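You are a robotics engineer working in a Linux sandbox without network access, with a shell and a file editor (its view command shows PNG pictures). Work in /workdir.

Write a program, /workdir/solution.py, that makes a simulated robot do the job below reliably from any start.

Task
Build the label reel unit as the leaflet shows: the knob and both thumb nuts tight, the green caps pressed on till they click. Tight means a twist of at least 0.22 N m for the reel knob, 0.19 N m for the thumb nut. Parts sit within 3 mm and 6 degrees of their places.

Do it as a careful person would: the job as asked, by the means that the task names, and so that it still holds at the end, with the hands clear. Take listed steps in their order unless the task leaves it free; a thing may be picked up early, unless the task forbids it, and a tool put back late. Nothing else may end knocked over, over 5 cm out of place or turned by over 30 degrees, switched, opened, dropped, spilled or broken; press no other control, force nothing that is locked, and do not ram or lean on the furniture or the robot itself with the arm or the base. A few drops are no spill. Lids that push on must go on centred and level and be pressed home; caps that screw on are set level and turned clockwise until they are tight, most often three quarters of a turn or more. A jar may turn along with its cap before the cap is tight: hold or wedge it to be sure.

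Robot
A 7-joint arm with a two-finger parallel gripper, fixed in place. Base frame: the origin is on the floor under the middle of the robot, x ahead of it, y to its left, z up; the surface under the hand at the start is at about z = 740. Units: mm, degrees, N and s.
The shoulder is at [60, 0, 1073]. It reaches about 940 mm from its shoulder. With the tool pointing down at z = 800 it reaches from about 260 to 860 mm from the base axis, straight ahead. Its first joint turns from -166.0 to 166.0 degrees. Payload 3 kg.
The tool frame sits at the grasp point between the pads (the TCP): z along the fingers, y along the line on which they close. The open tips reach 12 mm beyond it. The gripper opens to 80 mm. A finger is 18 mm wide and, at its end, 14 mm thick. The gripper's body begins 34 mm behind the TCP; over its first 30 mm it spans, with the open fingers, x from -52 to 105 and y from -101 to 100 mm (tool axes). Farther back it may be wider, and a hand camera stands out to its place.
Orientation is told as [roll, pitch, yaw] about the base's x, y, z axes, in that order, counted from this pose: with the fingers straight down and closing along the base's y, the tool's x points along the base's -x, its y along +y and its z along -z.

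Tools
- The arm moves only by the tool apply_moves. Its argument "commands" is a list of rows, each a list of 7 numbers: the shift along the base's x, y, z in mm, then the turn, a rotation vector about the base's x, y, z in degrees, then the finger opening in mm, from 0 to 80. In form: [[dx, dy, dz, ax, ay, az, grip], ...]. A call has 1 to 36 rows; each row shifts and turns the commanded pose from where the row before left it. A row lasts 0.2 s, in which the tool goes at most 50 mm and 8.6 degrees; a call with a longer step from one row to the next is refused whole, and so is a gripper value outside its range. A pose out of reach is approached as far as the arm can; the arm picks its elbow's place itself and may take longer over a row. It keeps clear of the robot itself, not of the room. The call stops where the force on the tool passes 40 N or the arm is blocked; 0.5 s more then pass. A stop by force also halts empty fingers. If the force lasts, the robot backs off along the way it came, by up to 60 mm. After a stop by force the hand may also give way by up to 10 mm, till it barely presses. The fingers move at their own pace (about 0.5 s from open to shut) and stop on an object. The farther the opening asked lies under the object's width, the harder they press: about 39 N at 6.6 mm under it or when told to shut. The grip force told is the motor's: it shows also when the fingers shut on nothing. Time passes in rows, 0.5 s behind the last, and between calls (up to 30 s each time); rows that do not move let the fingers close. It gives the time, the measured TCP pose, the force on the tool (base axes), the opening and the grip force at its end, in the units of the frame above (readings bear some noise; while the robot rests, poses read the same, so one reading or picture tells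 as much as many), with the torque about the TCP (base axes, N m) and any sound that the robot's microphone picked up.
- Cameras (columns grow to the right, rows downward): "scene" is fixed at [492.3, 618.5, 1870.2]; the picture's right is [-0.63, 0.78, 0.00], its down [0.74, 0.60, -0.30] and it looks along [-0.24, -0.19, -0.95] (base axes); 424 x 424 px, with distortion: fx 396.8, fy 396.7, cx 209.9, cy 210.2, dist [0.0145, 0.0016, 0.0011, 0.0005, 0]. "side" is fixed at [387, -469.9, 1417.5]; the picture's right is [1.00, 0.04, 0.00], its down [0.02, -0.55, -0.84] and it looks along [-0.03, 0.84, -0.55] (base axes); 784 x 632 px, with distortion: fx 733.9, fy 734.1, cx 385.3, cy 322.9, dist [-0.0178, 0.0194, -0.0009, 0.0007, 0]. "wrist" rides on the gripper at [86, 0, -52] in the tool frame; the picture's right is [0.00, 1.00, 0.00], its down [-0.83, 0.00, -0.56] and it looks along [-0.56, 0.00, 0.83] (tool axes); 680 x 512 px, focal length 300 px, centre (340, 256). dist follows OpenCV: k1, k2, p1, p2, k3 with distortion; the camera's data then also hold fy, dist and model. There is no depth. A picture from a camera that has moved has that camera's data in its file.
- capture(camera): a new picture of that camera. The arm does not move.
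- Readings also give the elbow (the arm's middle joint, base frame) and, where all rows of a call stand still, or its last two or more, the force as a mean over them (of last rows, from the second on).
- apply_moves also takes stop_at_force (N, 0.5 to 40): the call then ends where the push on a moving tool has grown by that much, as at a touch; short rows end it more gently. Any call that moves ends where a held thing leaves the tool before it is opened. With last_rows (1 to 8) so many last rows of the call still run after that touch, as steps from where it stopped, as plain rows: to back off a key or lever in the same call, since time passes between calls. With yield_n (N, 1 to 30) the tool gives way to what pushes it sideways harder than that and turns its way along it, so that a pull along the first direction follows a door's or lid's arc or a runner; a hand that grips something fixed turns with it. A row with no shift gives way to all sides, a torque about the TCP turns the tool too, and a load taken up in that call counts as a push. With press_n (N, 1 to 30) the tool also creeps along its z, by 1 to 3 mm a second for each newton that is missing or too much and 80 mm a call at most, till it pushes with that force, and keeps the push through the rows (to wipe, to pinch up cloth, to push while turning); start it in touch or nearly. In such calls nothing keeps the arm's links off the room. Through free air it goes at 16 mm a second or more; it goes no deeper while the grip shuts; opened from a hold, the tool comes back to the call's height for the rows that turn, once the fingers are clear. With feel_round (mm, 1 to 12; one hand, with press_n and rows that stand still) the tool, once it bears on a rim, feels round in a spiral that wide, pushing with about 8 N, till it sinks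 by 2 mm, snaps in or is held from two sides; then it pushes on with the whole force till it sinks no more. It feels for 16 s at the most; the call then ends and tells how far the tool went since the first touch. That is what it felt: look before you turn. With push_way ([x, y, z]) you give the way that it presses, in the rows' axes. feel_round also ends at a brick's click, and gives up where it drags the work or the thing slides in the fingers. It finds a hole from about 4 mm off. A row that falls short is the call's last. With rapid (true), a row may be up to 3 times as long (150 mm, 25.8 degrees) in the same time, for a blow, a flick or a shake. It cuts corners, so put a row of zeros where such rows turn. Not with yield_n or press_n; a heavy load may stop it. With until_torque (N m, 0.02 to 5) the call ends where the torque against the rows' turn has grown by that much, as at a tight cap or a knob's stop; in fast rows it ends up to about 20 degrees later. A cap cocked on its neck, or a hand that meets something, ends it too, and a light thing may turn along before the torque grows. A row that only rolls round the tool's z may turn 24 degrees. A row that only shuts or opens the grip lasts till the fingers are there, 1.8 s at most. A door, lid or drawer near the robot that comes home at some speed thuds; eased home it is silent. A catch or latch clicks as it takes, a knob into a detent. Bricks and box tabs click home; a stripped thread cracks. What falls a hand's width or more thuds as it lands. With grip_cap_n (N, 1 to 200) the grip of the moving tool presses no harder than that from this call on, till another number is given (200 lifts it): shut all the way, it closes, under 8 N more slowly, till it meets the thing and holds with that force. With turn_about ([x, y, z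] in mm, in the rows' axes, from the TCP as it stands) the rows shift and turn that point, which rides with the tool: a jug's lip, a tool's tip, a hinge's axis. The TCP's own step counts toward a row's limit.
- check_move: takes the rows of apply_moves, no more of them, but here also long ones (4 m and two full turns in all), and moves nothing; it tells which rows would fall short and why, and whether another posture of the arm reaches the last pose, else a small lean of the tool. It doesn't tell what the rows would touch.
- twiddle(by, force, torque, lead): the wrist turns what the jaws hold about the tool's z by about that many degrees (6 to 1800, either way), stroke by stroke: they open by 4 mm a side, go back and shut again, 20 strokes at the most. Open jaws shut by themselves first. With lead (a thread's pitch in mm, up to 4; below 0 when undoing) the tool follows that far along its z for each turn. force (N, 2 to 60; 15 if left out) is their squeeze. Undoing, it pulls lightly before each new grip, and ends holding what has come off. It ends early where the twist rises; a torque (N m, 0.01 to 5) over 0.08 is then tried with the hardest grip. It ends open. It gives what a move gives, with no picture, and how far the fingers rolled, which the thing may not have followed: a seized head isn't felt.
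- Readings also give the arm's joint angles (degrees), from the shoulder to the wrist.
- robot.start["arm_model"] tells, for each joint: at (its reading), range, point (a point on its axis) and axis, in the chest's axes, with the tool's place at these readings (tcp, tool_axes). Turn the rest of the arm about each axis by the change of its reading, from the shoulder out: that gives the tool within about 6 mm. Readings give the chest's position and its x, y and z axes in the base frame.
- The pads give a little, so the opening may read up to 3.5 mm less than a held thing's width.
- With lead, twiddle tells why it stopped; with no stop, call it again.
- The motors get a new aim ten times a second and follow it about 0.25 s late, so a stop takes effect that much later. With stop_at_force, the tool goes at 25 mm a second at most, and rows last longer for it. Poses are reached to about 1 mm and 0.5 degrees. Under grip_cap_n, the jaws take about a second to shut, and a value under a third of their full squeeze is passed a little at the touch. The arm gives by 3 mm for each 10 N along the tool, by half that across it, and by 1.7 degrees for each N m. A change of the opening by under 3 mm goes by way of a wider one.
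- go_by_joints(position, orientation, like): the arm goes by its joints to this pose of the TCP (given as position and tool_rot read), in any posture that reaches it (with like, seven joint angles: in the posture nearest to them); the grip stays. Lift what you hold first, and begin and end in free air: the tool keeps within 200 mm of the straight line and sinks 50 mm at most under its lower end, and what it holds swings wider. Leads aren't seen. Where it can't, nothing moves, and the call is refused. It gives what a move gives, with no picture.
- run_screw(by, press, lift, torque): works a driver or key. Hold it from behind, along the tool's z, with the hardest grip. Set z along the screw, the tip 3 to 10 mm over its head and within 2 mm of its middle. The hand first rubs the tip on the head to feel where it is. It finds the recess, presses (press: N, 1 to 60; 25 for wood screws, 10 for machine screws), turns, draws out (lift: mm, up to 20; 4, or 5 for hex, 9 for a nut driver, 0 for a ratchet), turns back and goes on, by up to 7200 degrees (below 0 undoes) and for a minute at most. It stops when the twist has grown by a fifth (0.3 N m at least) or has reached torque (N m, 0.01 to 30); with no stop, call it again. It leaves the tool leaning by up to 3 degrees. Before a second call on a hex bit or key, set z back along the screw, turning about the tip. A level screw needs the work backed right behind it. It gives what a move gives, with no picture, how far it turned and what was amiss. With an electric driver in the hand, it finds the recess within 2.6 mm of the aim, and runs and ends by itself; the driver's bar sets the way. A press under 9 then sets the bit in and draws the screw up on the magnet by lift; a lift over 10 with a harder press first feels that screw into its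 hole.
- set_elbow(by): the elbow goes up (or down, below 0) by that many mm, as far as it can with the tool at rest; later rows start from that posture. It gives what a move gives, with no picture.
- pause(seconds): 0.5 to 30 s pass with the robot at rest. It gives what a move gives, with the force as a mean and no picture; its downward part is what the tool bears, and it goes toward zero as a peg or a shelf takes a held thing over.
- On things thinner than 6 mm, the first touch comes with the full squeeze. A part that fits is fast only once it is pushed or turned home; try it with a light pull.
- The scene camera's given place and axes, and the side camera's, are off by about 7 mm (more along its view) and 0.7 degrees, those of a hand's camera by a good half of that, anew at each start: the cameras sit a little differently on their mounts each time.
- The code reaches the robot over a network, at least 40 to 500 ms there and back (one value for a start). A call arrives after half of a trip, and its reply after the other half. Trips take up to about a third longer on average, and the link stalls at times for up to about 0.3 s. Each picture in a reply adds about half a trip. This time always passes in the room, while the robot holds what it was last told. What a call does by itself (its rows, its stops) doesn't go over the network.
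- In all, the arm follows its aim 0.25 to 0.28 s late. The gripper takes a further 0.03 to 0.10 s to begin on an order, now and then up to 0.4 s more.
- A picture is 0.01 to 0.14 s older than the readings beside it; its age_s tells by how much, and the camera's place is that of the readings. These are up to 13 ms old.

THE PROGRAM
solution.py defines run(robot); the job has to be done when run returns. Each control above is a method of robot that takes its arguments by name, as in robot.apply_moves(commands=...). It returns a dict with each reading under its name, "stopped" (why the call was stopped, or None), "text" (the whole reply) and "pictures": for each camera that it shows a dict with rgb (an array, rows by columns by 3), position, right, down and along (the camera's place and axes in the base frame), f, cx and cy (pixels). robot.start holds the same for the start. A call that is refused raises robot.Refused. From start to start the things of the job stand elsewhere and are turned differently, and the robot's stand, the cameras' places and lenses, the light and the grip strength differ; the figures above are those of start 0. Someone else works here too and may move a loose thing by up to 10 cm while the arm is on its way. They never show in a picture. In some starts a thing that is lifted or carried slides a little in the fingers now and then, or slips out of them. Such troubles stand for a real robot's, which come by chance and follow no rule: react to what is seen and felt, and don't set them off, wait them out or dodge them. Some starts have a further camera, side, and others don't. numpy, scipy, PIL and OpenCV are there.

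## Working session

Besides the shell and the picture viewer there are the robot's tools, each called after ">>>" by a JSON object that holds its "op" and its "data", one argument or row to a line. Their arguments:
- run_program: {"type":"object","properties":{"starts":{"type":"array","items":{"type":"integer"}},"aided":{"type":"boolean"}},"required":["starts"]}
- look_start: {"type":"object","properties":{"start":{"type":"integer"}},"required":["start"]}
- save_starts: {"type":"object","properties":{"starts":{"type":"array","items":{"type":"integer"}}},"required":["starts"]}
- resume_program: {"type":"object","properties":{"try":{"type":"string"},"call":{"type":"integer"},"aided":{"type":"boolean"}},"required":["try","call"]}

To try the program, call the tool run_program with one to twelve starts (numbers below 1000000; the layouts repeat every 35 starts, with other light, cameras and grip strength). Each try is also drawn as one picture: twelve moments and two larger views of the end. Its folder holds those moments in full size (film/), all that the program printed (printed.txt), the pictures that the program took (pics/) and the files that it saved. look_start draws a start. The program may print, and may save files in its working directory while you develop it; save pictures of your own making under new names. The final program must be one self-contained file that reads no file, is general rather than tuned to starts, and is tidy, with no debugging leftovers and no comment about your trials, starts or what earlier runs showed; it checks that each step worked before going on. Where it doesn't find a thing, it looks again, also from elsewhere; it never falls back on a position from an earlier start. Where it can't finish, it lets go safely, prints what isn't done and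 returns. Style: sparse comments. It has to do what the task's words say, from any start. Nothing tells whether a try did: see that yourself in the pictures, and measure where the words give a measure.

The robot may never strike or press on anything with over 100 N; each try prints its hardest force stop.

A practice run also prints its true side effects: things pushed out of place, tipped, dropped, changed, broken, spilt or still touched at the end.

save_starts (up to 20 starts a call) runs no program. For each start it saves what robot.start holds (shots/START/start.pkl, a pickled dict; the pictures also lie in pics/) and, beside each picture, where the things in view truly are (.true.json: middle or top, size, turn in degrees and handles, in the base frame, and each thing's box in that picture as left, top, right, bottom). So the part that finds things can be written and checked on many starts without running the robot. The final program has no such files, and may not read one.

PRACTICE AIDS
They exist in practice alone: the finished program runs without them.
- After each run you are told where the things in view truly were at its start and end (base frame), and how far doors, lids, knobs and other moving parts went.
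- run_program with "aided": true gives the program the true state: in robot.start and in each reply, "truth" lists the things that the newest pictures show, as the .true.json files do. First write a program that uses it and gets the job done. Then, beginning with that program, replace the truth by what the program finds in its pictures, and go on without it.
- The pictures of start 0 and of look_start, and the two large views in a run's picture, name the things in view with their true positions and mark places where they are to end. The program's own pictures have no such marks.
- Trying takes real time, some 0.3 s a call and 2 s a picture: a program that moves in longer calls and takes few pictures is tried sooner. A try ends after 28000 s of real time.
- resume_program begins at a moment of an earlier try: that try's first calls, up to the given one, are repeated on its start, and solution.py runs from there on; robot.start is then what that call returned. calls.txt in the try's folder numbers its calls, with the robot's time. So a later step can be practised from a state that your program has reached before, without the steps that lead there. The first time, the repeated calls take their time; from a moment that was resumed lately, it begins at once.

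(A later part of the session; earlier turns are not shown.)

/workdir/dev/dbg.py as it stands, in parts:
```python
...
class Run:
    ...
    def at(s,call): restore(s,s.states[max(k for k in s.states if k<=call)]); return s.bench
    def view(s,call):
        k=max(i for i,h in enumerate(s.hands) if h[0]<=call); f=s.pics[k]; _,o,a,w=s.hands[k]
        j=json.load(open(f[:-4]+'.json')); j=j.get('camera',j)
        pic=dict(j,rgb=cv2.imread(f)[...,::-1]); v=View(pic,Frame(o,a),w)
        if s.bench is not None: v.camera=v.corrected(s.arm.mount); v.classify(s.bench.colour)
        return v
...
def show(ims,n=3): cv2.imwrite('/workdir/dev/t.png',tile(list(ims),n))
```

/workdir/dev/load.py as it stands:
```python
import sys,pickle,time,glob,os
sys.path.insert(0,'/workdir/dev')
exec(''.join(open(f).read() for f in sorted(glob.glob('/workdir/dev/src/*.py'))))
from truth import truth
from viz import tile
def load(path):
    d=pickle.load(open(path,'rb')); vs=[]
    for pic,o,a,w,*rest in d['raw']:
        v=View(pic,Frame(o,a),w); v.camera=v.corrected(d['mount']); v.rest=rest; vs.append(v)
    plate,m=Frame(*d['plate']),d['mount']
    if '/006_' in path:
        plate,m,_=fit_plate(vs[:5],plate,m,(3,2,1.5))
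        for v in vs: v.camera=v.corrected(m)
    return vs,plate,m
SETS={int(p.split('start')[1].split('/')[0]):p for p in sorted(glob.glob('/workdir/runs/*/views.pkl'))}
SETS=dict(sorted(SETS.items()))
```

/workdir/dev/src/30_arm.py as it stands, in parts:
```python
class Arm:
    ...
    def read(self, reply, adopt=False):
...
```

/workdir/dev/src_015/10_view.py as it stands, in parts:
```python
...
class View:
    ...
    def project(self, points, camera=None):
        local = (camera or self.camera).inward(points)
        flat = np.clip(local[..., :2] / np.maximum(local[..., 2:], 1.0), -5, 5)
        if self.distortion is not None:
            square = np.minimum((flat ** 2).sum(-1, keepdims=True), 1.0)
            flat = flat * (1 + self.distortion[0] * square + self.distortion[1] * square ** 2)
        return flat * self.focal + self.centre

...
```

>>> {"op": "run_program", "data": {
  "starts": [0,1,2,6,26,7],
  "aided": true
}}

```text
start 0: the program ran to its end; ended at 1828 s after 570 calls; force stops 0; side effects: none; picture: runs/016_start0/film.png
truly, at the start (base frame, mm): spacer collar middle [70.0, 741.0, 747.0], turned -79.0 degrees; reel flange middle [179.0, 589.0, 751.0], turned 164.0 degrees; reel flange middle [-16.0, 602.0, 751.0], turned 156.0 degrees; small label roll middle [214.0, 757.0, 770.0], turned -132.0 degrees; label sensor middle [239.0, 676.0, 763.0], turned -16.0 degrees; drive roller middle [681.0, 366.0, 772.0], turned 87.0 degrees; pressure roller middle [610.0, 351.0, 772.0], turned 142.0 degrees; guide roller middle [535.0, 69.0, 772.0], turned 48.0 degrees; guide roller middle [475.0, 294.0, 772.0], turned 50.0 degrees; bearing bar middle [200.0, 374.0, 747.0], turned 173.0 degrees; reel knob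 middle [68.0, 467.0, 750.0], turned -62.0 degrees; thumb nut middle [278.0, 238.0, 748.0], turned -53.0 degrees; thumb nut middle [729.0, 267.0, 748.0], turned -153.0 degrees; shaft cap middle [522.0, 430.0, 748.0], turned 19.0 degrees; shaft cap middle [542.0, 209.0, 748.0], turned -158.0 degrees; small parts tray middle [436.0, 221.0, 744.0], turned -45.0 degrees
truly, at the end (base frame, mm): spacer collar middle [272.0, 547.0, 767.0], turned -109.0 degrees; reel flange middle [271.0, 547.0, 849.0], turned 89.0 degrees; reel flange middle [272.0, 547.0, 785.0], turned 103.0 degrees; small label roll middle [271.0, 548.0, 808.0], turned -162.0 degrees; label sensor middle [227.0, 489.0, 783.0], turned 135.0 degrees; drive roller middle [325.0, 423.0, 794.0], turned 12.0 degrees; pressure roller middle [344.0, 405.0, 794.0], turned -128.0 degrees; guide roller middle [367.0, 495.0, 794.0], turned 78.0 degrees; guide roller middle [416.0, 445.0, 794.0], turned 59.0 degrees; bearing bar middle [335.0, 414.0, 835.0], turned 135.0 degrees; reel knob middle [272.0, 547.0, 870.0], turned -137.0 degrees; thumb nut middle [368.0, 380.0, 850.0], turned -88.0 degrees; thumb nut middle [300.0, 448.0, 850.0], turned -151.0 degrees; shaft cap middle [367.0, 494.0, 835.0], turned -11.0 degrees; shaft cap middle [416.0, 445.0, 835.0], turned -68.0 degrees; roller tray middle [523.0, 310.0, 750.0], turned -45.0 degrees

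start 1: the program ran to its end; ended at 1342 s after 472 calls; force stops 0; side effects: none; picture: runs/016_start1/film.png
truly, at the start (base frame, mm): spacer collar middle [382.0, 356.0, 747.0], turned 152.0 degrees; reel flange middle [493.0, 213.0, 751.0], turned 141.0 degrees; reel flange middle [289.0, 395.0, 751.0], turned -150.0 degrees; small label roll middle [353.0, 507.0, 770.0], turned -127.0 degrees; label sensor middle [468.0, 664.0, 763.0], turned -111.0 degrees; drive roller middle [888.0, 117.0, 772.0], turned 163.0 degrees; pressure roller middle [529.0, 70.0, 772.0], turned -19.0 degrees; guide roller middle [731.0, 86.0, 772.0], turned -135.0 degrees; guide roller middle [876.0, 240.0, 772.0], turned -144.0 degrees; bearing bar middle [627.0, -33.0, 747.0], turned -47.0 degrees; reel knob middle [435.0, 533.0, 750.0], turned 168.0 degrees; thumb nut middle [698.0, -134.0, 748.0], turned 59.0 degrees; thumb nut middle [361.0, 244.0, 748.0], turned 42.0 degrees; shaft cap middle [713.0, 337.0, 748.0], turned -176.0 degrees; shaft cap middle [449.0, 133.0, 748.0], turned 7.0 degrees
truly, at the end (base frame, mm): spacer collar middle [519.0, 371.0, 767.0], turned 141.0 degrees; reel flange middle [519.0, 370.0, 849.0], turned 163.0 degrees; reel flange middle [519.0, 371.0, 785.0], turned -164.0 degrees; small label roll middle [518.0, 371.0, 808.0], turned -143.0 degrees; label sensor middle [475.0, 312.0, 783.0], turned -44.0 degrees; drive roller middle [572.0, 246.0, 794.0], turned -69.0 degrees; pressure roller middle [591.0, 228.0, 794.0], turned 108.0 degrees; guide roller middle [615.0, 317.0, 794.0], turned -112.0 degrees; guide roller middle [664.0, 268.0, 794.0], turned -32.0 degrees; bearing bar middle [581.0, 237.0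, 835.0], turned -45.0 degrees; reel knob middle [519.0, 371.0, 870.0], turned 112.0 degrees; thumb nut middle [616.0, 203.0, 850.0], turned 91.0 degrees; thumb nut middle [547.0, 272.0, 850.0], turned 24.0 degrees; shaft cap middle [664.0, 268.0, 835.0], turned -72.0 degrees; shaft cap middle [614.0, 317.0, 835.0], turned 15.0 degrees; roller tray middle [770.0, 134.0, 750.0], turned -45.0 degrees

start 2: the program ran to its end; ended at 2678 s after 1046 calls; force stops 0; side effects: none; picture: runs/016_start2/film.png
truly, at the start (base frame, mm): spacer collar middle [471.0, 563.0, 747.0], turned 131.0 degrees; reel flange middle [132.0, 572.0, 751.0], turned 160.0 degrees; reel flange middle [261.0, 651.0, 751.0], turned 143.0 degrees; small label roll middle [209.0, 767.0, 770.0], turned -114.0 degrees; label sensor middle [211.0, 511.0, 763.0], turned 81.0 degrees; drive roller middle [697.0, 331.0, 772.0], turned 171.0 degrees; pressure roller middle [264.0, 438.0, 772.0], turned -75.0 degrees; guide roller middle [503.0, 490.0, 772.0], turned -61.0 degrees; guide roller middle [541.0, 164.0, 777.0], turned -3.0 degrees; bearing bar middle [284.0, 303.0, 747.0], turned 103.0 degrees; reel knob middle [10.0, 592.0, 750.0], turned -147.0 degrees; thumb nut middle [502.0, 306.0, 748.0], turned 133.0 degrees; thumb nut middle [775.0, 259.0, 748.0], turned 108.0 degrees; shaft cap middle [315.0, 426.0, 748.0], turned -82.0 degrees; shaft cap middle [315.0, 262.0, 748.0], turned -170.0 degrees; small parts tray middle [471.0, 212.0, 744.0], turned -41.0 degrees
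truly, at the end (base frame, mm): spacer collar middle [342.0, 548.0, 767.0], turned -80.0 degrees; reel flange middle [343.0, 548.0, 785.0], turned 122.0 degrees; reel flange middle [342.0, 547.0, 849.0], turned 106.0 degrees; small label roll middle [344.0, 547.0, 808.0], turned -151.0 degrees; label sensor middle [298.0, 488.0, 783.0], turned 135.0 degrees; drive roller middle [395.0, 423.0, 794.0], turned -84.0 degrees; pressure roller middle [414.0, 405.0, 794.0], turned -7.0 degrees; guide roller middle [487.0, 445.0, 794.0], turned -61.0 degrees; guide roller middle [438.0, 494.0, 794.0], turned 5.0 degrees; bearing bar middle [201.0, 413.0, 747.0], turned 166.0 degrees; reel knob middle [342.0, 547.0, 870.0], turned 132.0 degrees; thumb nut middle [502.0, 306.0, 748.0], turned 133.0 degrees; thumb nut middle [775.0, 259.0, 748.0], turned 108.0 degrees; shaft cap middle [438.0, 494.0, 835.0], turned 0.0 degrees; shaft cap middle [595.0, 133.0, 748.0], turned -13.0 degrees; small parts tray middle [471.0, 212.0, 744.0], turned -41.0 degrees
Stopped: the shaft cap could not be taken. Not done: shaft cap, bearing bar, thumb nut, thumb nut

start 6: the program ran to its end; ended at 1587 s after 517 calls; force stops 0; side effects: none; picture: runs/016_start6/film.png
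truly, at the start (base frame, mm): spacer collar middle [457.0, 477.0, 747.0], turned 61.0 degrees; reel flange middle [275.0, 235.0, 751.0], turned -37.0 degrees; reel flange middle [222.0, 381.0, 751.0], turned -64.0 degrees; small label roll middle [407.0, 419.0, 770.0], turned 84.0 degrees; label sensor middle [583.0, 384.0, 763.0], turned -118.0 degrees; drive roller middle [512.0, 93.0, 772.0], turned -9.0 degrees; pressure roller middle [592.0, -88.0, 772.0], turned -139.0 degrees; guide roller middle [426.0, 151.0, 772.0], turned -162.0 degrees; guide roller middle [752.0, 189.0, 772.0], turned -173.0 degrees; bearing bar middle [427.0, 79.0, 747.0], turned 136.0 degrees; reel knob middle [165.0, 466.0, 750.0], turned -112.0 degrees; thumb nut middle [410.0, 220.0, 748.0], turned 166.0 degrees; thumb nut middle [666.0, 323.0, 748.0], turned 21.0 degrees; shaft cap middle [904.0, 24.0, 748.0], turned 122.0 degrees; shaft cap middle [849.0, -9.0, 748.0], turned 104.0 degrees
truly, at the end (base frame, mm): spacer collar middle [483.0, 335.0, 767.0], turned 58.0 degrees; reel flange middle [484.0, 335.0, 849.0], turned -36.0 degrees; reel flange middle [484.0, 335.0, 785.0], turned -89.0 degrees; small label roll middle [483.0, 334.0, 808.0], turned 54.0 degrees; label sensor middle [439.0, 276.0, 783.0], turned -45.0 degrees; drive roller middle [537.0, 211.0, 794.0], turned 111.0 degrees; pressure roller middle [555.0, 193.0, 794.0], turned 3.0 degrees; guide roller middle [579.0, 282.0, 794.0], turned -155.0 degrees; guide roller middle [628.0, 232.0, 794.0], turned -143.0 degrees; bearing bar middle [546.0, 202.0, 835.0], turned 135.0 degrees; reel knob middle [484.0, 335.0, 870.0], turned -162.0 degrees; thumb nut middle [581.0, 168.0, 850.0], turned 169.0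 degrees; thumb nut middle [512.0, 236.0, 850.0], turned -8.0 degrees; shaft cap middle [629.0, 233.0, 835.0], turned -102.0 degrees; shaft cap middle [579.0, 282.0, 835.0], turned 117.0 degrees; roller tray middle [735.0, 98.0, 750.0], turned -45.0 degrees

start 26: the program ran to its end; ended at 236 s after 106 calls; force stops 0; side effects: none; picture: runs/016_start26/film.png
truly, at the start (base frame, mm): spacer collar middle [420.0, 563.0, 747.0], turned -130.0 degrees; reel flange middle [300.0, 527.0, 751.0], turned -103.0 degrees; reel flange middle [399.0, 698.0, 751.0], turned -87.0 degrees; small label roll middle [369.0, 260.0, 770.0], turned -12.0 degrees; label sensor middle [479.0, 633.0, 763.0], turned -104.0 degrees; drive roller middle [536.0, 173.0, 772.0], turned -164.0 degrees; pressure roller middle [756.0, 373.0, 772.0], turned 64.0 degrees; guide roller middle [847.0, 149.0, 772.0], turned 148.0 degrees; guide roller middle [651.0, 491.0, 772.0], turned 60.0 degrees; bearing bar middle [459.0, 227.0, 747.0], turned 26.0 degrees; reel knob middle [191.0, 600.0, 750.0], turned -89.0 degrees; thumb nut middle [437.0, 327.0, 748.0], turned 96.0 degrees; thumb nut middle [633.0, 229.0, 750.0], turned 46.0 degrees; shaft cap middle [728.0, 160.0, 748.0], turned 131.0 degrees; shaft cap middle [803.0, 259.0, 748.0], turned -173.0 degrees
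truly, at the end (base frame, mm): spacer collar middle [420.0, 563.0, 747.0], turned -130.0 degrees; reel flange middle [300.0, 527.0, 751.0], turned -103.0 degrees; reel flange middle [399.0, 698.0, 751.0], turned -87.0 degrees; small label roll middle [369.0, 260.0, 770.0], turned -12.0 degrees; label sensor middle [479.0, 633.0, 763.0], turned -104.0 degrees; drive roller middle [536.0, 173.0, 772.0], turned -164.0 degrees; pressure roller middle [756.0, 373.0, 772.0], turned 64.0 degrees; guide roller middle [847.0, 149.0, 772.0], turned 148.0 degrees; guide roller middle [651.0, 491.0, 772.0], turned 60.0 degrees; bearing bar middle [459.0, 227.0, 747.0], turned 26.0 degrees; reel knob middle [191.0, 600.0, 750.0], turned -89.0 degrees; thumb nut middle [437.0, 327.0, 748.0], turned 96.0 degrees; thumb nut middle [633.0, 229.0, 750.0], turned 46.0 degrees; shaft cap middle [728.0, 160.0, 748.0], turned 131.0 degrees; shaft cap middle [803.0, 259.0, 748.0], turned -173.0 degrees
Stopped: the base plate was not found. Not done: spacer collar, reel flange, label roll, reel flange, reel knob, pressure roller, drive roller, label sensor, guide roller, guide roller, shaft cap, shaft cap, bearing bar, thumb nut, thumb nut

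start 7: the program ran to its end; ended at 1476 s after 523 calls; force stops 0; side effects: none; picture: runs/016_start7/film.png
truly, at the start (base frame, mm): spacer collar middle [665.0, 204.0, 747.0], turned -125.0 degrees; reel flange middle [487.0, 416.0, 751.0], turned -163.0 degrees; reel flange middle [478.0, 569.0, 751.0], turned 58.0 degrees; small label roll middle [653.0, 426.0, 770.0], turned 95.0 degrees; label sensor middle [435.0, 269.0, 763.0], turned 81.0 degrees; drive roller middle [381.0, 202.0, 772.0], turned 39.0 degrees; pressure roller middle [652.0, -20.0, 772.0], turned -10.0 degrees; guide roller middle [412.0, 110.0, 772.0], turned -29.0 degrees; guide roller middle [415.0, 152.0, 772.0], turned 43.0 degrees; bearing bar middle [370.0, 342.0, 747.0], turned 112.0 degrees; reel knob middle [710.0, 557.0, 750.0], turned -169.0 degrees; thumb nut middle [738.0, -10.0, 748.0], turned 120.0 degrees; thumb nut middle [753.0, -107.0, 748.0], turned -144.0 degrees; shaft cap middle [528.0, -212.0, 748.0], turned -16.0 degrees; shaft cap middle [473.0, 40.0, 753.0], turned 161.0 degrees; small parts tray middle [499.0, -56.0, 744.0], turned -88.0 degrees
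truly, at the end (base frame, mm): spacer collar middle [579.0, 295.0, 767.0], turned -112.0 degrees; reel flange middle [579.0, 295.0, 785.0], turned 156.0 degrees; reel flange middle [579.0, 295.0, 849.0], turned 6.0 degrees; small label roll middle [579.0, 295.0, 808.0], turned 58.0 degrees; label sensor middle [506.0, 285.0, 783.0], turned 90.0 degrees; drive roller middle [530.0, 169.0, 794.0], turned 99.0 degrees; pressure roller middle [529.0, 144.0, 794.0], turned 79.0 degrees; guide roller middle [609.0, 190.0, 794.0], turned -96.0 degrees; guide roller middle [609.0, 120.0, 794.0], turned 2.0 degrees; bearing bar middle [529.0, 157.0, 835.0], turned 90.0 degrees; reel knob middle [579.0, 295.0, 870.0], turned 132.0 degrees; thumb nut middle [529.0, 108.0, 850.0], turned 59.0 degrees; thumb nut middle [529.0, 205.0, 850.0], turned -165.0 degrees; shaft cap middle [609.0, 190.0, 835.0], turned -22.0 degrees; shaft cap middle [609.0, 120.0, 835.0], turned 154.0 degrees; small parts tray middle [499.0, -56.0, 744.0], turned -88.0 degrees
```

```bash
cd /workdir; cat runs/016_start26/log.txt | cut -c1-200 | head -40; grep -h "wring\|twiddle" runs/016_start{0,1,6,7,2}/log.txt | cut -c1-330
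```

```text
6|12 plate 0.72 0.78
19|43 plate [526.4 416.4 760.0] -44.88 mount [-0.4 -2.4 -3.7 0.1 -0.0 -0.1] 0.52
25|53 plate 0.73 0.75
38|84 plate [526.6 416.4 759.2] -44.94 mount [-0.5 -3.0 -3.0 0.0 -0.0 -0.1] 0.53
44|94 plate 0.72 0.77
57|124 plate [526.5 416.5 759.2] -45.00 mount [-0.2 -2.7 -3.1 0.1 -0.1 0.0] 0.54
63|135 plate 0.72 0.76
76|166 plate [526.6 416.3 759.1] -45.12 mount [0.1 -3.2 -2.8 0.0 -0.1 0.1] 0.52
82|177 plate 0.79 0.76
95|208 plate [526.5 416.6 759.1] -45.04 mount [0.1 -3.4 -2.8 -0.0 -0.1 0.0] 0.52
101|221 plate 0.53 0.05
104|231 Traceback (most recent call last):
  File "solution.py", line 1772, in run
    builder.survey()
    ~~~~~~~~~~~~~~^^
  File "solution.py", line 1278, in survey
    plate, views = self.find_plate()
                   ~~~~~~~~~~~~~~~^^
  File "solution.py", line 1269, in find_plate
    raise Trouble("the base plate was not found")
<run_path>.Trouble: the base plate was not found

166|487   twiddle tcp [-75.2 15.6 120.8] F [-0.1 -0.1 -0.0] Mz 0.03 w 53.60 0.00  fingers rolled:980.0 strokes:6
167|553   twiddle tcp [-75.2 15.4 118.0] F [-0.1 0.0 0.2] Mz 0.00 w 53.60 0.00  fingers rolled:930.0 strokes:6
168|589   twiddle tcp [-74.6 15.2 117.7] F [0.0 0.1 -0.3] Mz 0.00 w 53.60 0.00 the twist at the wrist rose to the torque asked for fingers rolled:233.0 strokes:4
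186|616   wring 0.00 14 15 9 20 23 14 29 24 30 38 | rest 0.30 38.80 34.60 [0.1 0.1 0.6]
488|1439   twiddle tcp [15.2 -35.0 100.6] F [-0.0 0.1 -0.2] Mz 0.01 w 39.10 0.00  fingers rolled:980.0 strokes:6
489|1501   twiddle tcp [14.9 -35.1 98.6] F [0.2 -0.0 0.1] Mz -0.03 w 39.10 0.00  fingers rolled:900.0 strokes:6
490|1537   twiddle tcp [15.2 -35.3 98.1] F [-0.1 -0.0 -0.1] Mz -0.03 w 39.10 0.00 the twist at the wrist rose to the torque asked for fingers rolled:285.0 strokes:4
514|1571   wring 0.00 16 15 16 21 16 26 22 21 23 11 9 -3 11 24 21 30 | rest 0.12 38.40 24.70 [-0.1 -0.2 0.8]
542|1693   twiddle tcp [111.6 -35.3 101.6] F [0.1 -0.3 -0.1] Mz -0.02 w 39.00 0.10  fingers rolled:990.0 strokes:7
543|1754   twiddle tcp [112.0 -35.4 99.7] F [0.0 0.1 0.3] Mz 0.03 w 38.70 0.10  fingers rolled:900.0 strokes:6
544|1790   twiddle tcp [112.4 -35.8 98.9] F [-0.1 0.2 -0.0] Mz -0.02 w 38.70 0.00 the twist at the wrist rose to the torque asked for fingers rolled:259.0 strokes:4
567|1822   wring 0.01 14 15 17 14 14 13 10 5 22 24 16 16 27 25 37 | rest 0.08 39.10 24.80 [0.2 -0.2 3.4]
162|399   twiddle tcp [-75.2 15.2 121.4] F [-0.1 -0.2 -0.3] Mz 0.01 w 54.30 0.10  fingers rolled:1040.0 strokes:7
163|463   twiddle tcp [-74.9 14.6 119.0] F [0.1 -0.2 0.2] Mz 0.01 w 54.30 0.10  fingers rolled:900.0 strokes:6
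164|500   twiddle tcp [-74.7 14.4 118.9] F [0.0 -0.0 -0.1] Mz -0.04 w 54.60 0.10 the twist at the wrist rose to the torque asked for fingers rolled:233.0 strokes:4
181|518   wring 0.07 18 17 15 20 24 19 29 21 36 | rest 0.13 26.80 35.10 [2.0 1.4 -0.1]
387|992   twiddle tcp [15.0 -35.1 100.7] F [0.0 -0.1 -0.1] Mz 0.01 w 40.20 0.00  fingers rolled:1050.0 strokes:7
388|1053   twiddle tcp [14.9 -34.9 98.7] F [-0.2 -0.3 0.1] Mz 0.02 w 39.10 0.10  fingers rolled:900.0 strokes:6
389|1087   twiddle tcp [14.9 -35.2 97.7] F [-0.3 -0.0 -0.1] Mz -0.01 w 39.10 0.00 the twist at the wrist rose to the torque asked for fingers rolled:229.0 strokes:4
416|1114   wring 0.05 11 17 15 25 23 19 21 21 15 13 11 10 9 2 7 1 2 16 30 | rest 0.13 27.20 24.90 [-0.1 -0.2 0.4]
443|1221   twiddle tcp [111.8 -34.9 101.1] F [0.0 -0.1 0.2] Mz 0.02 w 39.00 0.10  fingers rolled:1060.0 strokes:7
444|1281   twiddle tcp [112.2 -35.4 98.8] F [-0.1 -0.2 0.0] Mz 0.04 w 39.00 0.20  fingers rolled:900.0 strokes:6
445|1314   twiddle tcp [112.0 -34.9 98.0] F [0.0 -0.0 -0.1] Mz 0.00 w 39.00 0.00 the twist at the wrist rose to the torque asked for fingers rolled:203.0 strokes:4
469|1338   wring -0.01 8 10 7 6 0 -5 15 10 14 16 15 21 23 25 15 32 | rest 0.15 27.50 25.10 [0.4 0.5 -0.0]
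150|422   twiddle tcp [-74.2 15.1 122.3] F [0.0 0.0 -0.5] Mz 0.01 w 54.10 0.10  fingers rolled:1000.0 strokes:7
151|485   twiddle tcp [-75.6 15.5 119.0] F [0.1 -0.1 0.0] Mz -0.02 w 54.20 0.00  fingers rolled:910.0 strokes:6
152|522   twiddle tcp [-74.8 15.0 118.2] F [0.0 0.3 0.3] Mz -0.02 w 53.60 0.00 the twist at the wrist rose to the torque asked for fingers rolled:234.0 strokes:4
170|550   wring 0.08 14 8 20 21 21 24 31 29 36 | rest 0.03 30.50 35.00 [-0.3 0.2 0.1]
436|1209   twiddle tcp [15.1 -34.6 101.5] F [0.0 -0.0 0.0] Mz 0.02 w 39.80 0.10  fingers rolled:1020.0 strokes:7
437|1269   twiddle tcp [15.4 -34.6 100.0] F [-0.1 -0.1 0.1] Mz -0.01 w 38.50 0.10  fingers rolled:900.0 strokes:6
438|1303   twiddle tcp [15.0 -34.3 99.9] F [0.0 -0.1 -0.1] Mz -0.03 w 38.50 0.20 the twist at the wrist rose to the torque asked for fingers rolled:260.0 strokes:4
466|1338   wring -0.01 7 13 15 18 24 27 22 28 27 26 15 21 7 8 12 6 -6 6 21 32 | rest 0.09 31.40 24.90 [-0.3 3.5 0.2]
496|1462   twiddle tcp [112.5 -35.1 101.4] F [-0.2 0.1 0.0] Mz 0.02 w 40.80 0.20  fingers rolled:1060.0 strokes:7
497|1522   twiddle tcp [112.2 -34.4 99.4] F [0.0 0.1 -0.1] Mz 0.01 w 40.00 0.00  fingers rolled:900.0 strokes:6
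498|1556   twiddle tcp [112.3 -34.7 98.8] F [0.3 -0.1 0.1] Mz -0.01 w 39.10 0.00 the twist at the wrist rose to the torque asked for fingers rolled:209.0 strokes:4
514|1582   wring -0.04 16 10 20 21 21 35 | rest 0.19 31.20 25.00 [-0.2 0.1 0.1]
166|401   twiddle tcp [-74.6 15.2 122.0] F [0.1 0.1 0.0] Mz -0.03 w 53.90 0.00  fingers rolled:970.0 strokes:6
167|464   twiddle tcp [-75.2 14.9 118.1] F [-0.1 -0.1 -0.1] Mz 0.00 w 53.50 0.00  fingers rolled:930.0 strokes:6
168|500   twiddle tcp [-74.9 14.7 117.6] F [-0.0 0.1 0.0] Mz -0.03 w 53.50 0.10 the twist at the wrist rose to the torque asked for fingers rolled:261.0 strokes:4
193|525   wring 0.00 14 8 17 16 18 16 10 15 2 1 16 28 19 26 31 25 37 | rest 0.21 31.10 34.50 [0.1 0.0 -2.6]
447|1128   twiddle tcp [15.3 -35.1 100.5] F [-0.2 0.1 0.0] Mz 0.04 w 38.80 0.10  fingers rolled:1010.0 strokes:7
448|1190   twiddle tcp [15.0 -35.3 98.2] F [0.0 -0.4 0.1] Mz 0.00 w 39.10 0.10  fingers rolled:900.0 strokes:6
449|1224   twiddle tcp [15.0 -35.3 97.7] F [0.2 0.0 0.0] Mz -0.01 w 39.10 0.00 the twist at the wrist rose to the torque asked for fingers rolled:267.0 strokes:4
473|1247   wring 0.05 16 20 21 16 24 12 19 14 5 7 -4 -3 1 18 25 30 | rest 0.13 31.10 24.70 [-0.2 -0.3 0.6]
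501|1358   twiddle tcp [112.3 -35.0 102.5] F [0.0 0.1 0.1] Mz 0.00 w 40.00 0.10  fingers rolled:1030.0 strokes:7
502|1420   twiddle tcp [112.3 -35.2 100.5] F [-0.3 -0.3 0.3] Mz -0.01 w 38.80 0.10  fingers rolled:900.0 strokes:6
503|1455   twiddle tcp [111.9 -35.0 99.0] F [-0.0 -0.4 0.3] Mz -0.01 w 38.80 0.00 the twist at the wrist rose to the torque asked for fingers rolled:235.0 strokes:4
520|1472   wring -0.05 -4 12 13 14 22 24 18 28 34 | rest 0.25 31.00 24.60 [0.3 -0.2 -0.0]
148|405   twiddle tcp [-75.4 15.0 121.5] F [-0.1 0.1 0.1] Mz 0.00 w 54.50 0.20  fingers rolled:1010.0 strokes:7
149|470   twiddle tcp [-75.5 14.9 118.4] F [0.0 0.1 -0.1] Mz -0.04 w 54.50 0.10  fingers rolled:900.0 strokes:6
150|507   twiddle tcp [-74.9 14.9 116.9] F [-0.1 -0.0 0.1] Mz -0.01 w 54.80 0.10 the twist at the wrist rose to the torque asked for fingers rolled:234.0 strokes:4
168|528   wring 0.01 23 25 28 23 21 21 32 31 32 51 | rest 0.30 37.40 34.10 [-0.3 -0.3 0.7]
```

```bash
cd /workdir; awk '/== shaft cap/{n++} n>=2' runs/016_start2/log.txt | cut -c1-220 | head -120
```

```text
308|828 == shaft cap
317|852   identify [(1.05, 90), (1.04, 90), (1.02, 90), (0.93, 90), (0.91, 90), (0.9, 90)]
317|852   examined 1.05 [315.0 261.8 747.8] axis [2.1 -9.8 -0.0] TRUE err [-0.0 -0.2 -0.2] tilt 90 vs 90
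320|862   neighbour bearing bar
320|862   plan 0.84 [56.9 -198.8 -5.0] pitch 0.00 roll 50.30 38.00
323|868   near 0.90 1.00 [-0.8 0.1 0.0] -0.00
327|876   grip 21.40 of 22.00 28.90 at [0.1 0.8 0.2] j [54, 20, 0, 157, 2, 3, -52]
328|877   set down [-80.6 -180.4 -4.8] pitch 0.00 roll 95.28 lean 0.00
331|884   hold [-0.1 0.0 -0.1] 0.48 [-0.3 0.0 0.1] 0.50
333|888   landed [-0.2 0.6 -0.2] False [65, 24, 4, 146, -10, 10, -88]
338|899   plan 54.27 [106.7 -206.9 -3.6] pitch -15.00 roll 56.63 31.99
341|906   near 0.86 1.00 [0.5 1.2 0.0] 7.38
345|914   grip 15.10 of 15.99 24.70 at [-0.9 -0.2 0.3] j [69, 21, -15, 151, 96, 16, -140]
346|915   set down [311.9 -53.2 -3.5] pitch 48.00 roll 98.58 lean 27.00
349|922   hold [-0.1 -0.0 -0.1] 0.44 [0.2 0.0 3.4] 0.81
351|927   landed [-0.2 0.3 -1.3] False [75, 50, -41, 119, -31, 33, -51]
362|954   identify [(1.04, 90), (0.96, 0), (0.95, 0), (0.94, 0), (0.93, 0), (0.9, 180)]
362|954   examined 1.04 [568.3 228.5 747.3] axis [6.5 -7.6 -0.0] TRUE err [0.3 -0.5 -0.7] tilt 0 vs 90
362|954   plan 49.41 [309.9 -52.0 -4.1] pitch -20.00 roll 106.01 32.04
365|964   near 0.75 1.00 [-0.3 0.3 0.0] 6.88
369|971   grip 15.20 of 16.04 28.10 at [-1.3 0.3 -1.2] j [32, 38, -11, 116, 41, 42, -142]
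370|973   set down [327.6 -55.8 -3.5] pitch 48.00 roll -72.89 lean 22.00
374|985   hold [-0.3 -0.0 -0.2] 0.50 [0.9 0.0 4.7] 0.15
376|989   landed [-0.2 0.3 -2.1] False [40, 54, -35, 99, 68, 85, 20]
387|1012   identify [(1.07, 90), (1.05, 90), (1.0, 90), (0.86, 0), (0.81, 180), (0.8, 38)]
387|1012   examined 1.07 [575.1 217.6 748.2] axis [6.4 -7.7 0.0] TRUE err [0.1 0.6 0.2] tilt 90 vs 90
387|1012   plan 47.75 [322.5 -55.0 -3.3] pitch -25.00 roll 106.62 32.05
390|1024   near 0.81 1.00 [-1.0 0.2 0.0] 7.70
394|1031   grip 14.80 of 16.05 25.30 at [-0.9 -1.0 0.4] j [33, 39, -15, 112, 45, 50, -149]
395|1033   set down [329.0 -55.3 -3.5] pitch 48.00 roll -68.97 lean 17.10
398|1044   hold [-0.1 -0.0 -0.8] 0.88 [-0.1 0.0 -0.8] 0.88
400|1048   landed [-0.1 -0.8 -2.0] False [42, 56, -37, 97, 67, 88, 19]
411|1072   identify [(1.01, 97), (1.01, 83), (0.95, 0), (0.94, 0), (0.93, 0), (0.9, 180)]
411|1072   examined 1.01 [578.0 213.9 747.7] axis [6.4 -7.6 1.2] TRUE err [-0.0 -0.1 -0.3] tilt 0 vs 83
411|1072   plan 40.76 [327.1 -55.6 -3.7] pitch -25.00 roll 107.46 32.04
414|1083   near 0.77 1.00 [0.9 -0.9 0.0] 6.29
418|1090   grip 15.00 of 16.04 25.30 at [-0.4 1.1 -0.7] j [35, 40, -19, 112, 48, 51, -149]
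419|1092   set down [328.2 -55.6 -3.5] pitch 48.00 roll -71.30 lean 9.85
423|1104   hold [-0.1 -0.0 0.5] 0.47 [9.1 -0.0 -6.9] 0.73
425|1109   landed [0.5 -0.1 -2.0] False [43, 56, -39, 98, 70, 88, 19]
436|1132   identify [(1.09, 90), (1.08, 90), (1.05, 90), (0.86, 0), (0.85, 0), (0.84, 0)]
436|1132   examined 1.09 [577.5 222.0 748.1] axis [6.7 -7.4 0.0] TRUE err [-0.5 1.0 0.1] tilt 90 vs 90
436|1132   plan 44.28 [321.1 -50.2 -3.3] pitch -25.00 roll 108.65 32.00
439|1144   near 0.85 1.00 [-0.0 0.6 0.0] 7.66
443|1151   grip 15.50 of 15.99 25.40 at [0.7 1.2 -0.6] j [38, 41, -21, 111, 49, 52, -150]
444|1152   set down [328.1 -55.5 -3.5] pitch 48.00 roll -70.89 lean 17.20
447|1164   hold [0.1 0.0 -0.5] 0.89 [1.4 0.0 -1.1] 0.94
449|1168   landed [-0.7 1.2 -2.1] False [45, 58, -41, 98, 71, 90, 18]
460|1192   identify [(1.03, 90), (0.96, 0), (0.95, 0), (0.94, 0), (0.93, 0), (0.9, 180)]
460|1192   examined 1.03 [576.2 216.3 747.7] axis [6.6 -7.5 -0.0] TRUE err [0.2 -0.7 -0.3] tilt 0 vs 90
460|1192   plan 47.78 [324.2 -55.2 -3.8] pitch -25.00 roll 108.47 32.05
463|1203   near 0.76 1.00 [0.3 0.0 0.0] 7.25
467|1210   grip 15.00 of 16.05 25.40 at [0.4 -0.5 0.3] j [42, 42, -25, 111, 52, 54, -152]
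468|1212   set down [328.7 -55.3 -3.5] pitch 48.00 roll -68.99 lean 17.00
472|1223   hold [0.0 0.0 0.6] 0.29 [6.4 -0.0 -11.6] 0.27
474|1228   landed [0.7 -0.2 -2.1] False [46, 60, -43, 96, 72, 92, 18]
485|1251   identify [(1.1, 90), (1.07, 90), (1.05, 90), (1.02, 90), (0.84, 22), (0.78, 158)]
485|1251   examined 1.10 [578.2 220.7 748.5] axis [7.0 -7.2 0.0] TRUE err [0.2 0.7 0.5] tilt 90 vs 90
485|1251   plan 44.32 [322.4 -50.6 -3.0] pitch -25.00 roll 111.13 32.00
488|1261   near 0.85 1.00 [0.0 0.5 0.0] 8.00
492|1268   grip 15.20 of 16.00 25.10 at [0.8 0.7 -0.2] j [45, 44, -28, 109, 53, 57, -154]
493|1270   set down [328.4 -55.1 -3.5] pitch 48.00 roll -68.10 lean 17.10
496|1280   hold [-0.3 -0.0 -0.1] 0.75 [-1.0 -0.0 0.2] 0.75
498|1285   landed [-0.4 1.0 -2.0] False [48, 61, -45, 96, 73, 94, 17]
509|1308   identify [(1.0, 90), (0.98, 0), (0.96, 0), (0.93, 180), (0.91, 180), (0.9, 180)]
509|1308   examined 1.00 [575.8 217.1 747.7] axis [6.2 -7.9 -0.0] TRUE err [-0.2 0.1 -0.3] tilt 0 vs 90
509|1308   plan 47.72 [323.3 -54.8 -3.8] pitch -25.00 roll 105.15 32.05
512|1318   near 0.74 1.00 [0.4 -0.1 0.0] 7.24
516|1325   grip 15.40 of 16.04 24.50 at [1.3 1.0 -0.9] j [49, 45, -33, 111, 61, 56, -152]
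517|1327   set down [312.3 -53.9 -3.5] pitch 48.00 roll 102.97 lean 17.30
520|1334   hold [-0.1 -0.0 -0.3] 0.56 [20.1 -0.0 -16.3] 0.33
522|1339   landed [1.0 1.0 -1.2] False [98, 75, -58, 121, 27, 28, -94]
533|1366   identify [(1.09, 90), (1.06, 97), (1.01, 83), (0.84, 0), (0.83, 0), (0.78, 180)]
533|1366   examined 1.09 [578.0 222.7 748.2] axis [6.4 -7.7 0.0] TRUE err [1.0 -0.3 0.2] tilt 90 vs 90
533|1366   plan 44.24 [320.9 -49.3 -3.3] pitch -25.00 roll 106.24 32.02
536|1377   near 0.90 1.00 [0.2 0.0 0.0] 7.74
540|1384   grip 14.90 of 16.02 24.90 at [-0.5 -0.1 -0.5] j [66, 57, -53, 109, 75, 71, -158]
541|1386   set down [328.1 -55.8 -3.5] pitch 48.00 roll -72.88 lean 17.20
544|1396   hold [0.5 -0.0 -0.5] 1.00 [-0.6 0.0 0.1] 0.75
546|1401   landed [-0.6 1.6 -1.6] False [56, 69, -57, 98, 86, 102, 17]
548|1404   TROUBLE the shaft cap could not be taken
559|1427   identify [(0.94, 172), (0.94, 170), (0.82, 10), (0.82, 8), (0.81, 180), (0.79, 173)]
559|1427   examined 0.94 [575.8 217.8 746.7] axis [-1.3 -0.4 -9.9] TRUE err [0.8 -0.2 -1.3] tilt 180 vs 172
559|1427   plan 106.53 [322.8 -54.3 -4.7] pitch -10.00 roll -4.70 32.03
562|1438   near 0.83 1.00 [1.4 0.3 0.0] 14.33
566|1446   grip 15.50 of 16.04 24.70 at [0.8 -0.8 -0.1] j [93, 76, -68, 120, 97, 57, -48]
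567|1447   set down [374.0 -48.4 -3.5] pitch 48.00 roll -4.62 lean 114.76
570|1469   hold [-2.2 -0.0 0.6] 0.60 [-37.9 0.0 23.5] 0.88
572|1473   landed [-0.4 -1.0 -1.6] False [47, 86, -62, 56, 55, 116, -19]
583|1498   identify [(0.98, 90), (0.97, 90), (0.8, 99), (0.7, 15), (0.69, 16), (0.69, 14)]
583|1498   examined 0.98 [617.9 185.5 748.2] axis [-9.8 -2.2 -0.0] TRUE err [0.9 0.5 0.2] tilt 90 vs 90
583|1498   plan 46.07 [375.5 -47.6 -3.3] pitch -25.00 roll -5.87 32.00
586|1507   near 0.83 1.00 [0.7 0.2 0.0] 7.75
590|1514   grip 15.10 of 15.99 24.60 at [-0.9 0.9 -0.4] j [91, 81, -67, 121, 117, 49, -56]
591|1515   set down [374.1 -48.1 -3.5] pitch 48.00 roll -3.78 lean 16.99
594|1523   hold [0.2 -0.0 0.3] 0.82 [-1.2 -0.0 -0.1] 0.62
596|1528   landed [-0.8 1.9 -1.6] False [48, 86, -63, 55, 55, 116, -20]
607|1552   identify [(1.03, 90), (1.0, 0), (0.99, 0), (0.98, 0), (0.97, 0), (0.94, 180)]
607|1552   examined 1.03 [611.7 186.4 747.7] axis [-5.7 8.2 0.0] TRUE err [0.7 -0.6 -0.3] tilt 0 vs 90
607|1552   plan 47.20 [370.4 -51.3 -3.8] pitch -25.00 roll -73.68 32.04
610|1562   near 0.78 1.00 [-0.0 0.5 0.0] 7.20
614|1570   grip 15.20 of 16.05 25.00 at [-0.6 1.1 -0.1] j [92, 82, -66, 115, 75, 44, 41]
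615|1571   set down [378.1 -56.1 -3.5] pitch 48.00 roll -70.29 lean 17.20
618|1579   hold [-0.4 -0.0 0.2] 0.31 [2.9 0.0 1.6] 0.25
620|1584   landed [-0.2 0.9 -1.7] False [45, 66, -50, 92, 79, 98, 19]
631|1607   identify [(1.08, 90), (1.04, 90), (0.99, 90), (0.85, 0), (0.84, 0), (0.8, 180)]
631|1607   examined 1.08 [608.6 184.9 748.5] axis [6.2 -7.9 0.0] TRUE err [-0.4 -0.1 0.5] tilt 90 vs 90
631|1607   plan 47.80 [369.3 -54.6 -3.0] pitch -25.00 roll 109.43 32.00
634|1618   near 0.80 1.00 [0.1 0.6 0.0] 7.99
638|1626   grip 15.00 of 16.00 24.60 at [1.3 -0.4 0.0] j [51, 52, -42, 106, 65, 65, -156]
639|1627   set down [376.6 -50.0 -3.5] pitch 48.00 roll -26.02 lean 17.20
642|1637   hold [-0.9 -0.0 -0.3] 0.88 [-1.6 -0.0 0.1] 0.81
644|1642   landed [0.4 -0.2 -1.3] False [42, 78, -53, 62, 58, 113, -2]
655|1666   identify [(1.02, 90), (0.97, 0), (0.91, 180)]
655|1666   examined 1.02 [613.4 184.1 747.6] axis [-5.9 8.1 -0.0] TRUE err [0.4 0.1 -0.4] tilt 0 vs 90
655|1666   plan 48.85 [373.2 -51.8 -3.9] pitch -20.00 roll -72.60 32.04
658|1676   near 0.76 1.00 [-0.9 -0.3 0.0] 7.09
662|1684   grip 15.60 of 16.05 24.90 at [1.0 0.5 -0.9] j [90, 82, -67, 114, 77, 50, 40]
663|1685   set down [377.5 -56.4 -3.5] pitch 48.00 roll -72.94 lean 22.20
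666|1693   hold [-0.2 0.0 0.4] 0.61 [0.5 0.0 -2.0] 0.61
```

```bash
cd /workdir; for s in 0 1 2 6 26 7; do d=runs/016_start$s; echo $s $(stat -c %y $d/log.txt | cut -c12-19) first $(ls -tr $d/pics/*.png | head -1 | xargs stat -c %y | cut -c12-19) $(ls $d/pics/*.png | wc -l) $(ls $d/state*.pkl 2>/dev/null| head -1 | xargs -r stat -c %y | cut -c12-19); done; ls runs/016_start0 | head -30; python3 -c "
import json;print(json.load(open('shots/0/pics/000_wrist.true.json'))['things'][:3])"; tail -5 runs/016_start0/calls.txt | cut -c1-200
```

```text
0 23:35:20 first 00:00:00 107 23:06:28
1 23:26:38 first 00:00:00 81 23:06:01
2 23:53:21 first 00:00:00 213 23:06:29
6 23:30:12 first 00:00:00 90 23:07:17
26 23:04:00 first 00:00:00 36
7 23:29:53 first 00:00:00 89 23:06:02
calls.txt
film
film.png
hands.pkl
holds.pkl
log.txt
pics
printed.txt
solution.py
state102.pkl
state125.pkl
state188.pkl
state211.pkl
state233.pkl
state255.pkl
state331.pkl
state368.pkl
state37.pkl
state390.pkl
state412.pkl
state434.pkl
state516.pkl
state569.pkl
state59.pkl
state80.pkl
[{'name': 'spacer collar', 'centre': [70.0, 741.0, 747.0], 'size': [26.0, 26.0, 14.0], 'yaw': -79.0, 'tilt': 0, 'foot_top_z': [740.0, 754.0]}, {'name': 'reel flange', 'centre': [179.0, 589.0, 751.0], 'size': [96.0, 96.0, 22.0], 'yaw': 164.0, 'tilt': 0, 'foot_top_z': [740.0, 762.0]}, {'name': 'reel flange', 'centre': [-16.0, 602.0, 751.0], 'size': [96.0, 96.0, 22.0], 'yaw': 156.0, 'tilt': 0, 'foot_top_z': [740.0, 762.0]}]
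566 1820.9 s apply_moves
567 1822.3 s pause
568 1824.1 s apply_moves
569 1825.9 s apply_moves
570 1827.7 s apply_moves
```

```bash
cd /workdir; cat > dev/t_cap.py <<'E'
exec(open('/workdir/dev/dbg.py').read())
r=Run('016_start2'); b=r.at(308)
ims=[]
for call,c in ((362,[568.3,228.5,747.3]),(387,[575.1,217.6,748.2]),(411,[578,213.9,747.7]),(559,[575.8,217.8,747])):
    hs=[h[0] for h in r.hands if h[0]<=call][-3:]
    for h in hs:
        v=r.view(h); p=v.project(np.array(c,float)).astype(int)
        im=v.rgb[p[1]-28:p[1]+28,p[0]-28:p[0]+28,::-1]
        ims.append(cv2.resize((255*(im/255.)**.7).astype(np.uint8),None,fx=5,fy=5,interpolation=cv2.INTER_CUBIC))
show(ims,3)
E
python3 dev/t_cap.py
```

```text
(no output)
```

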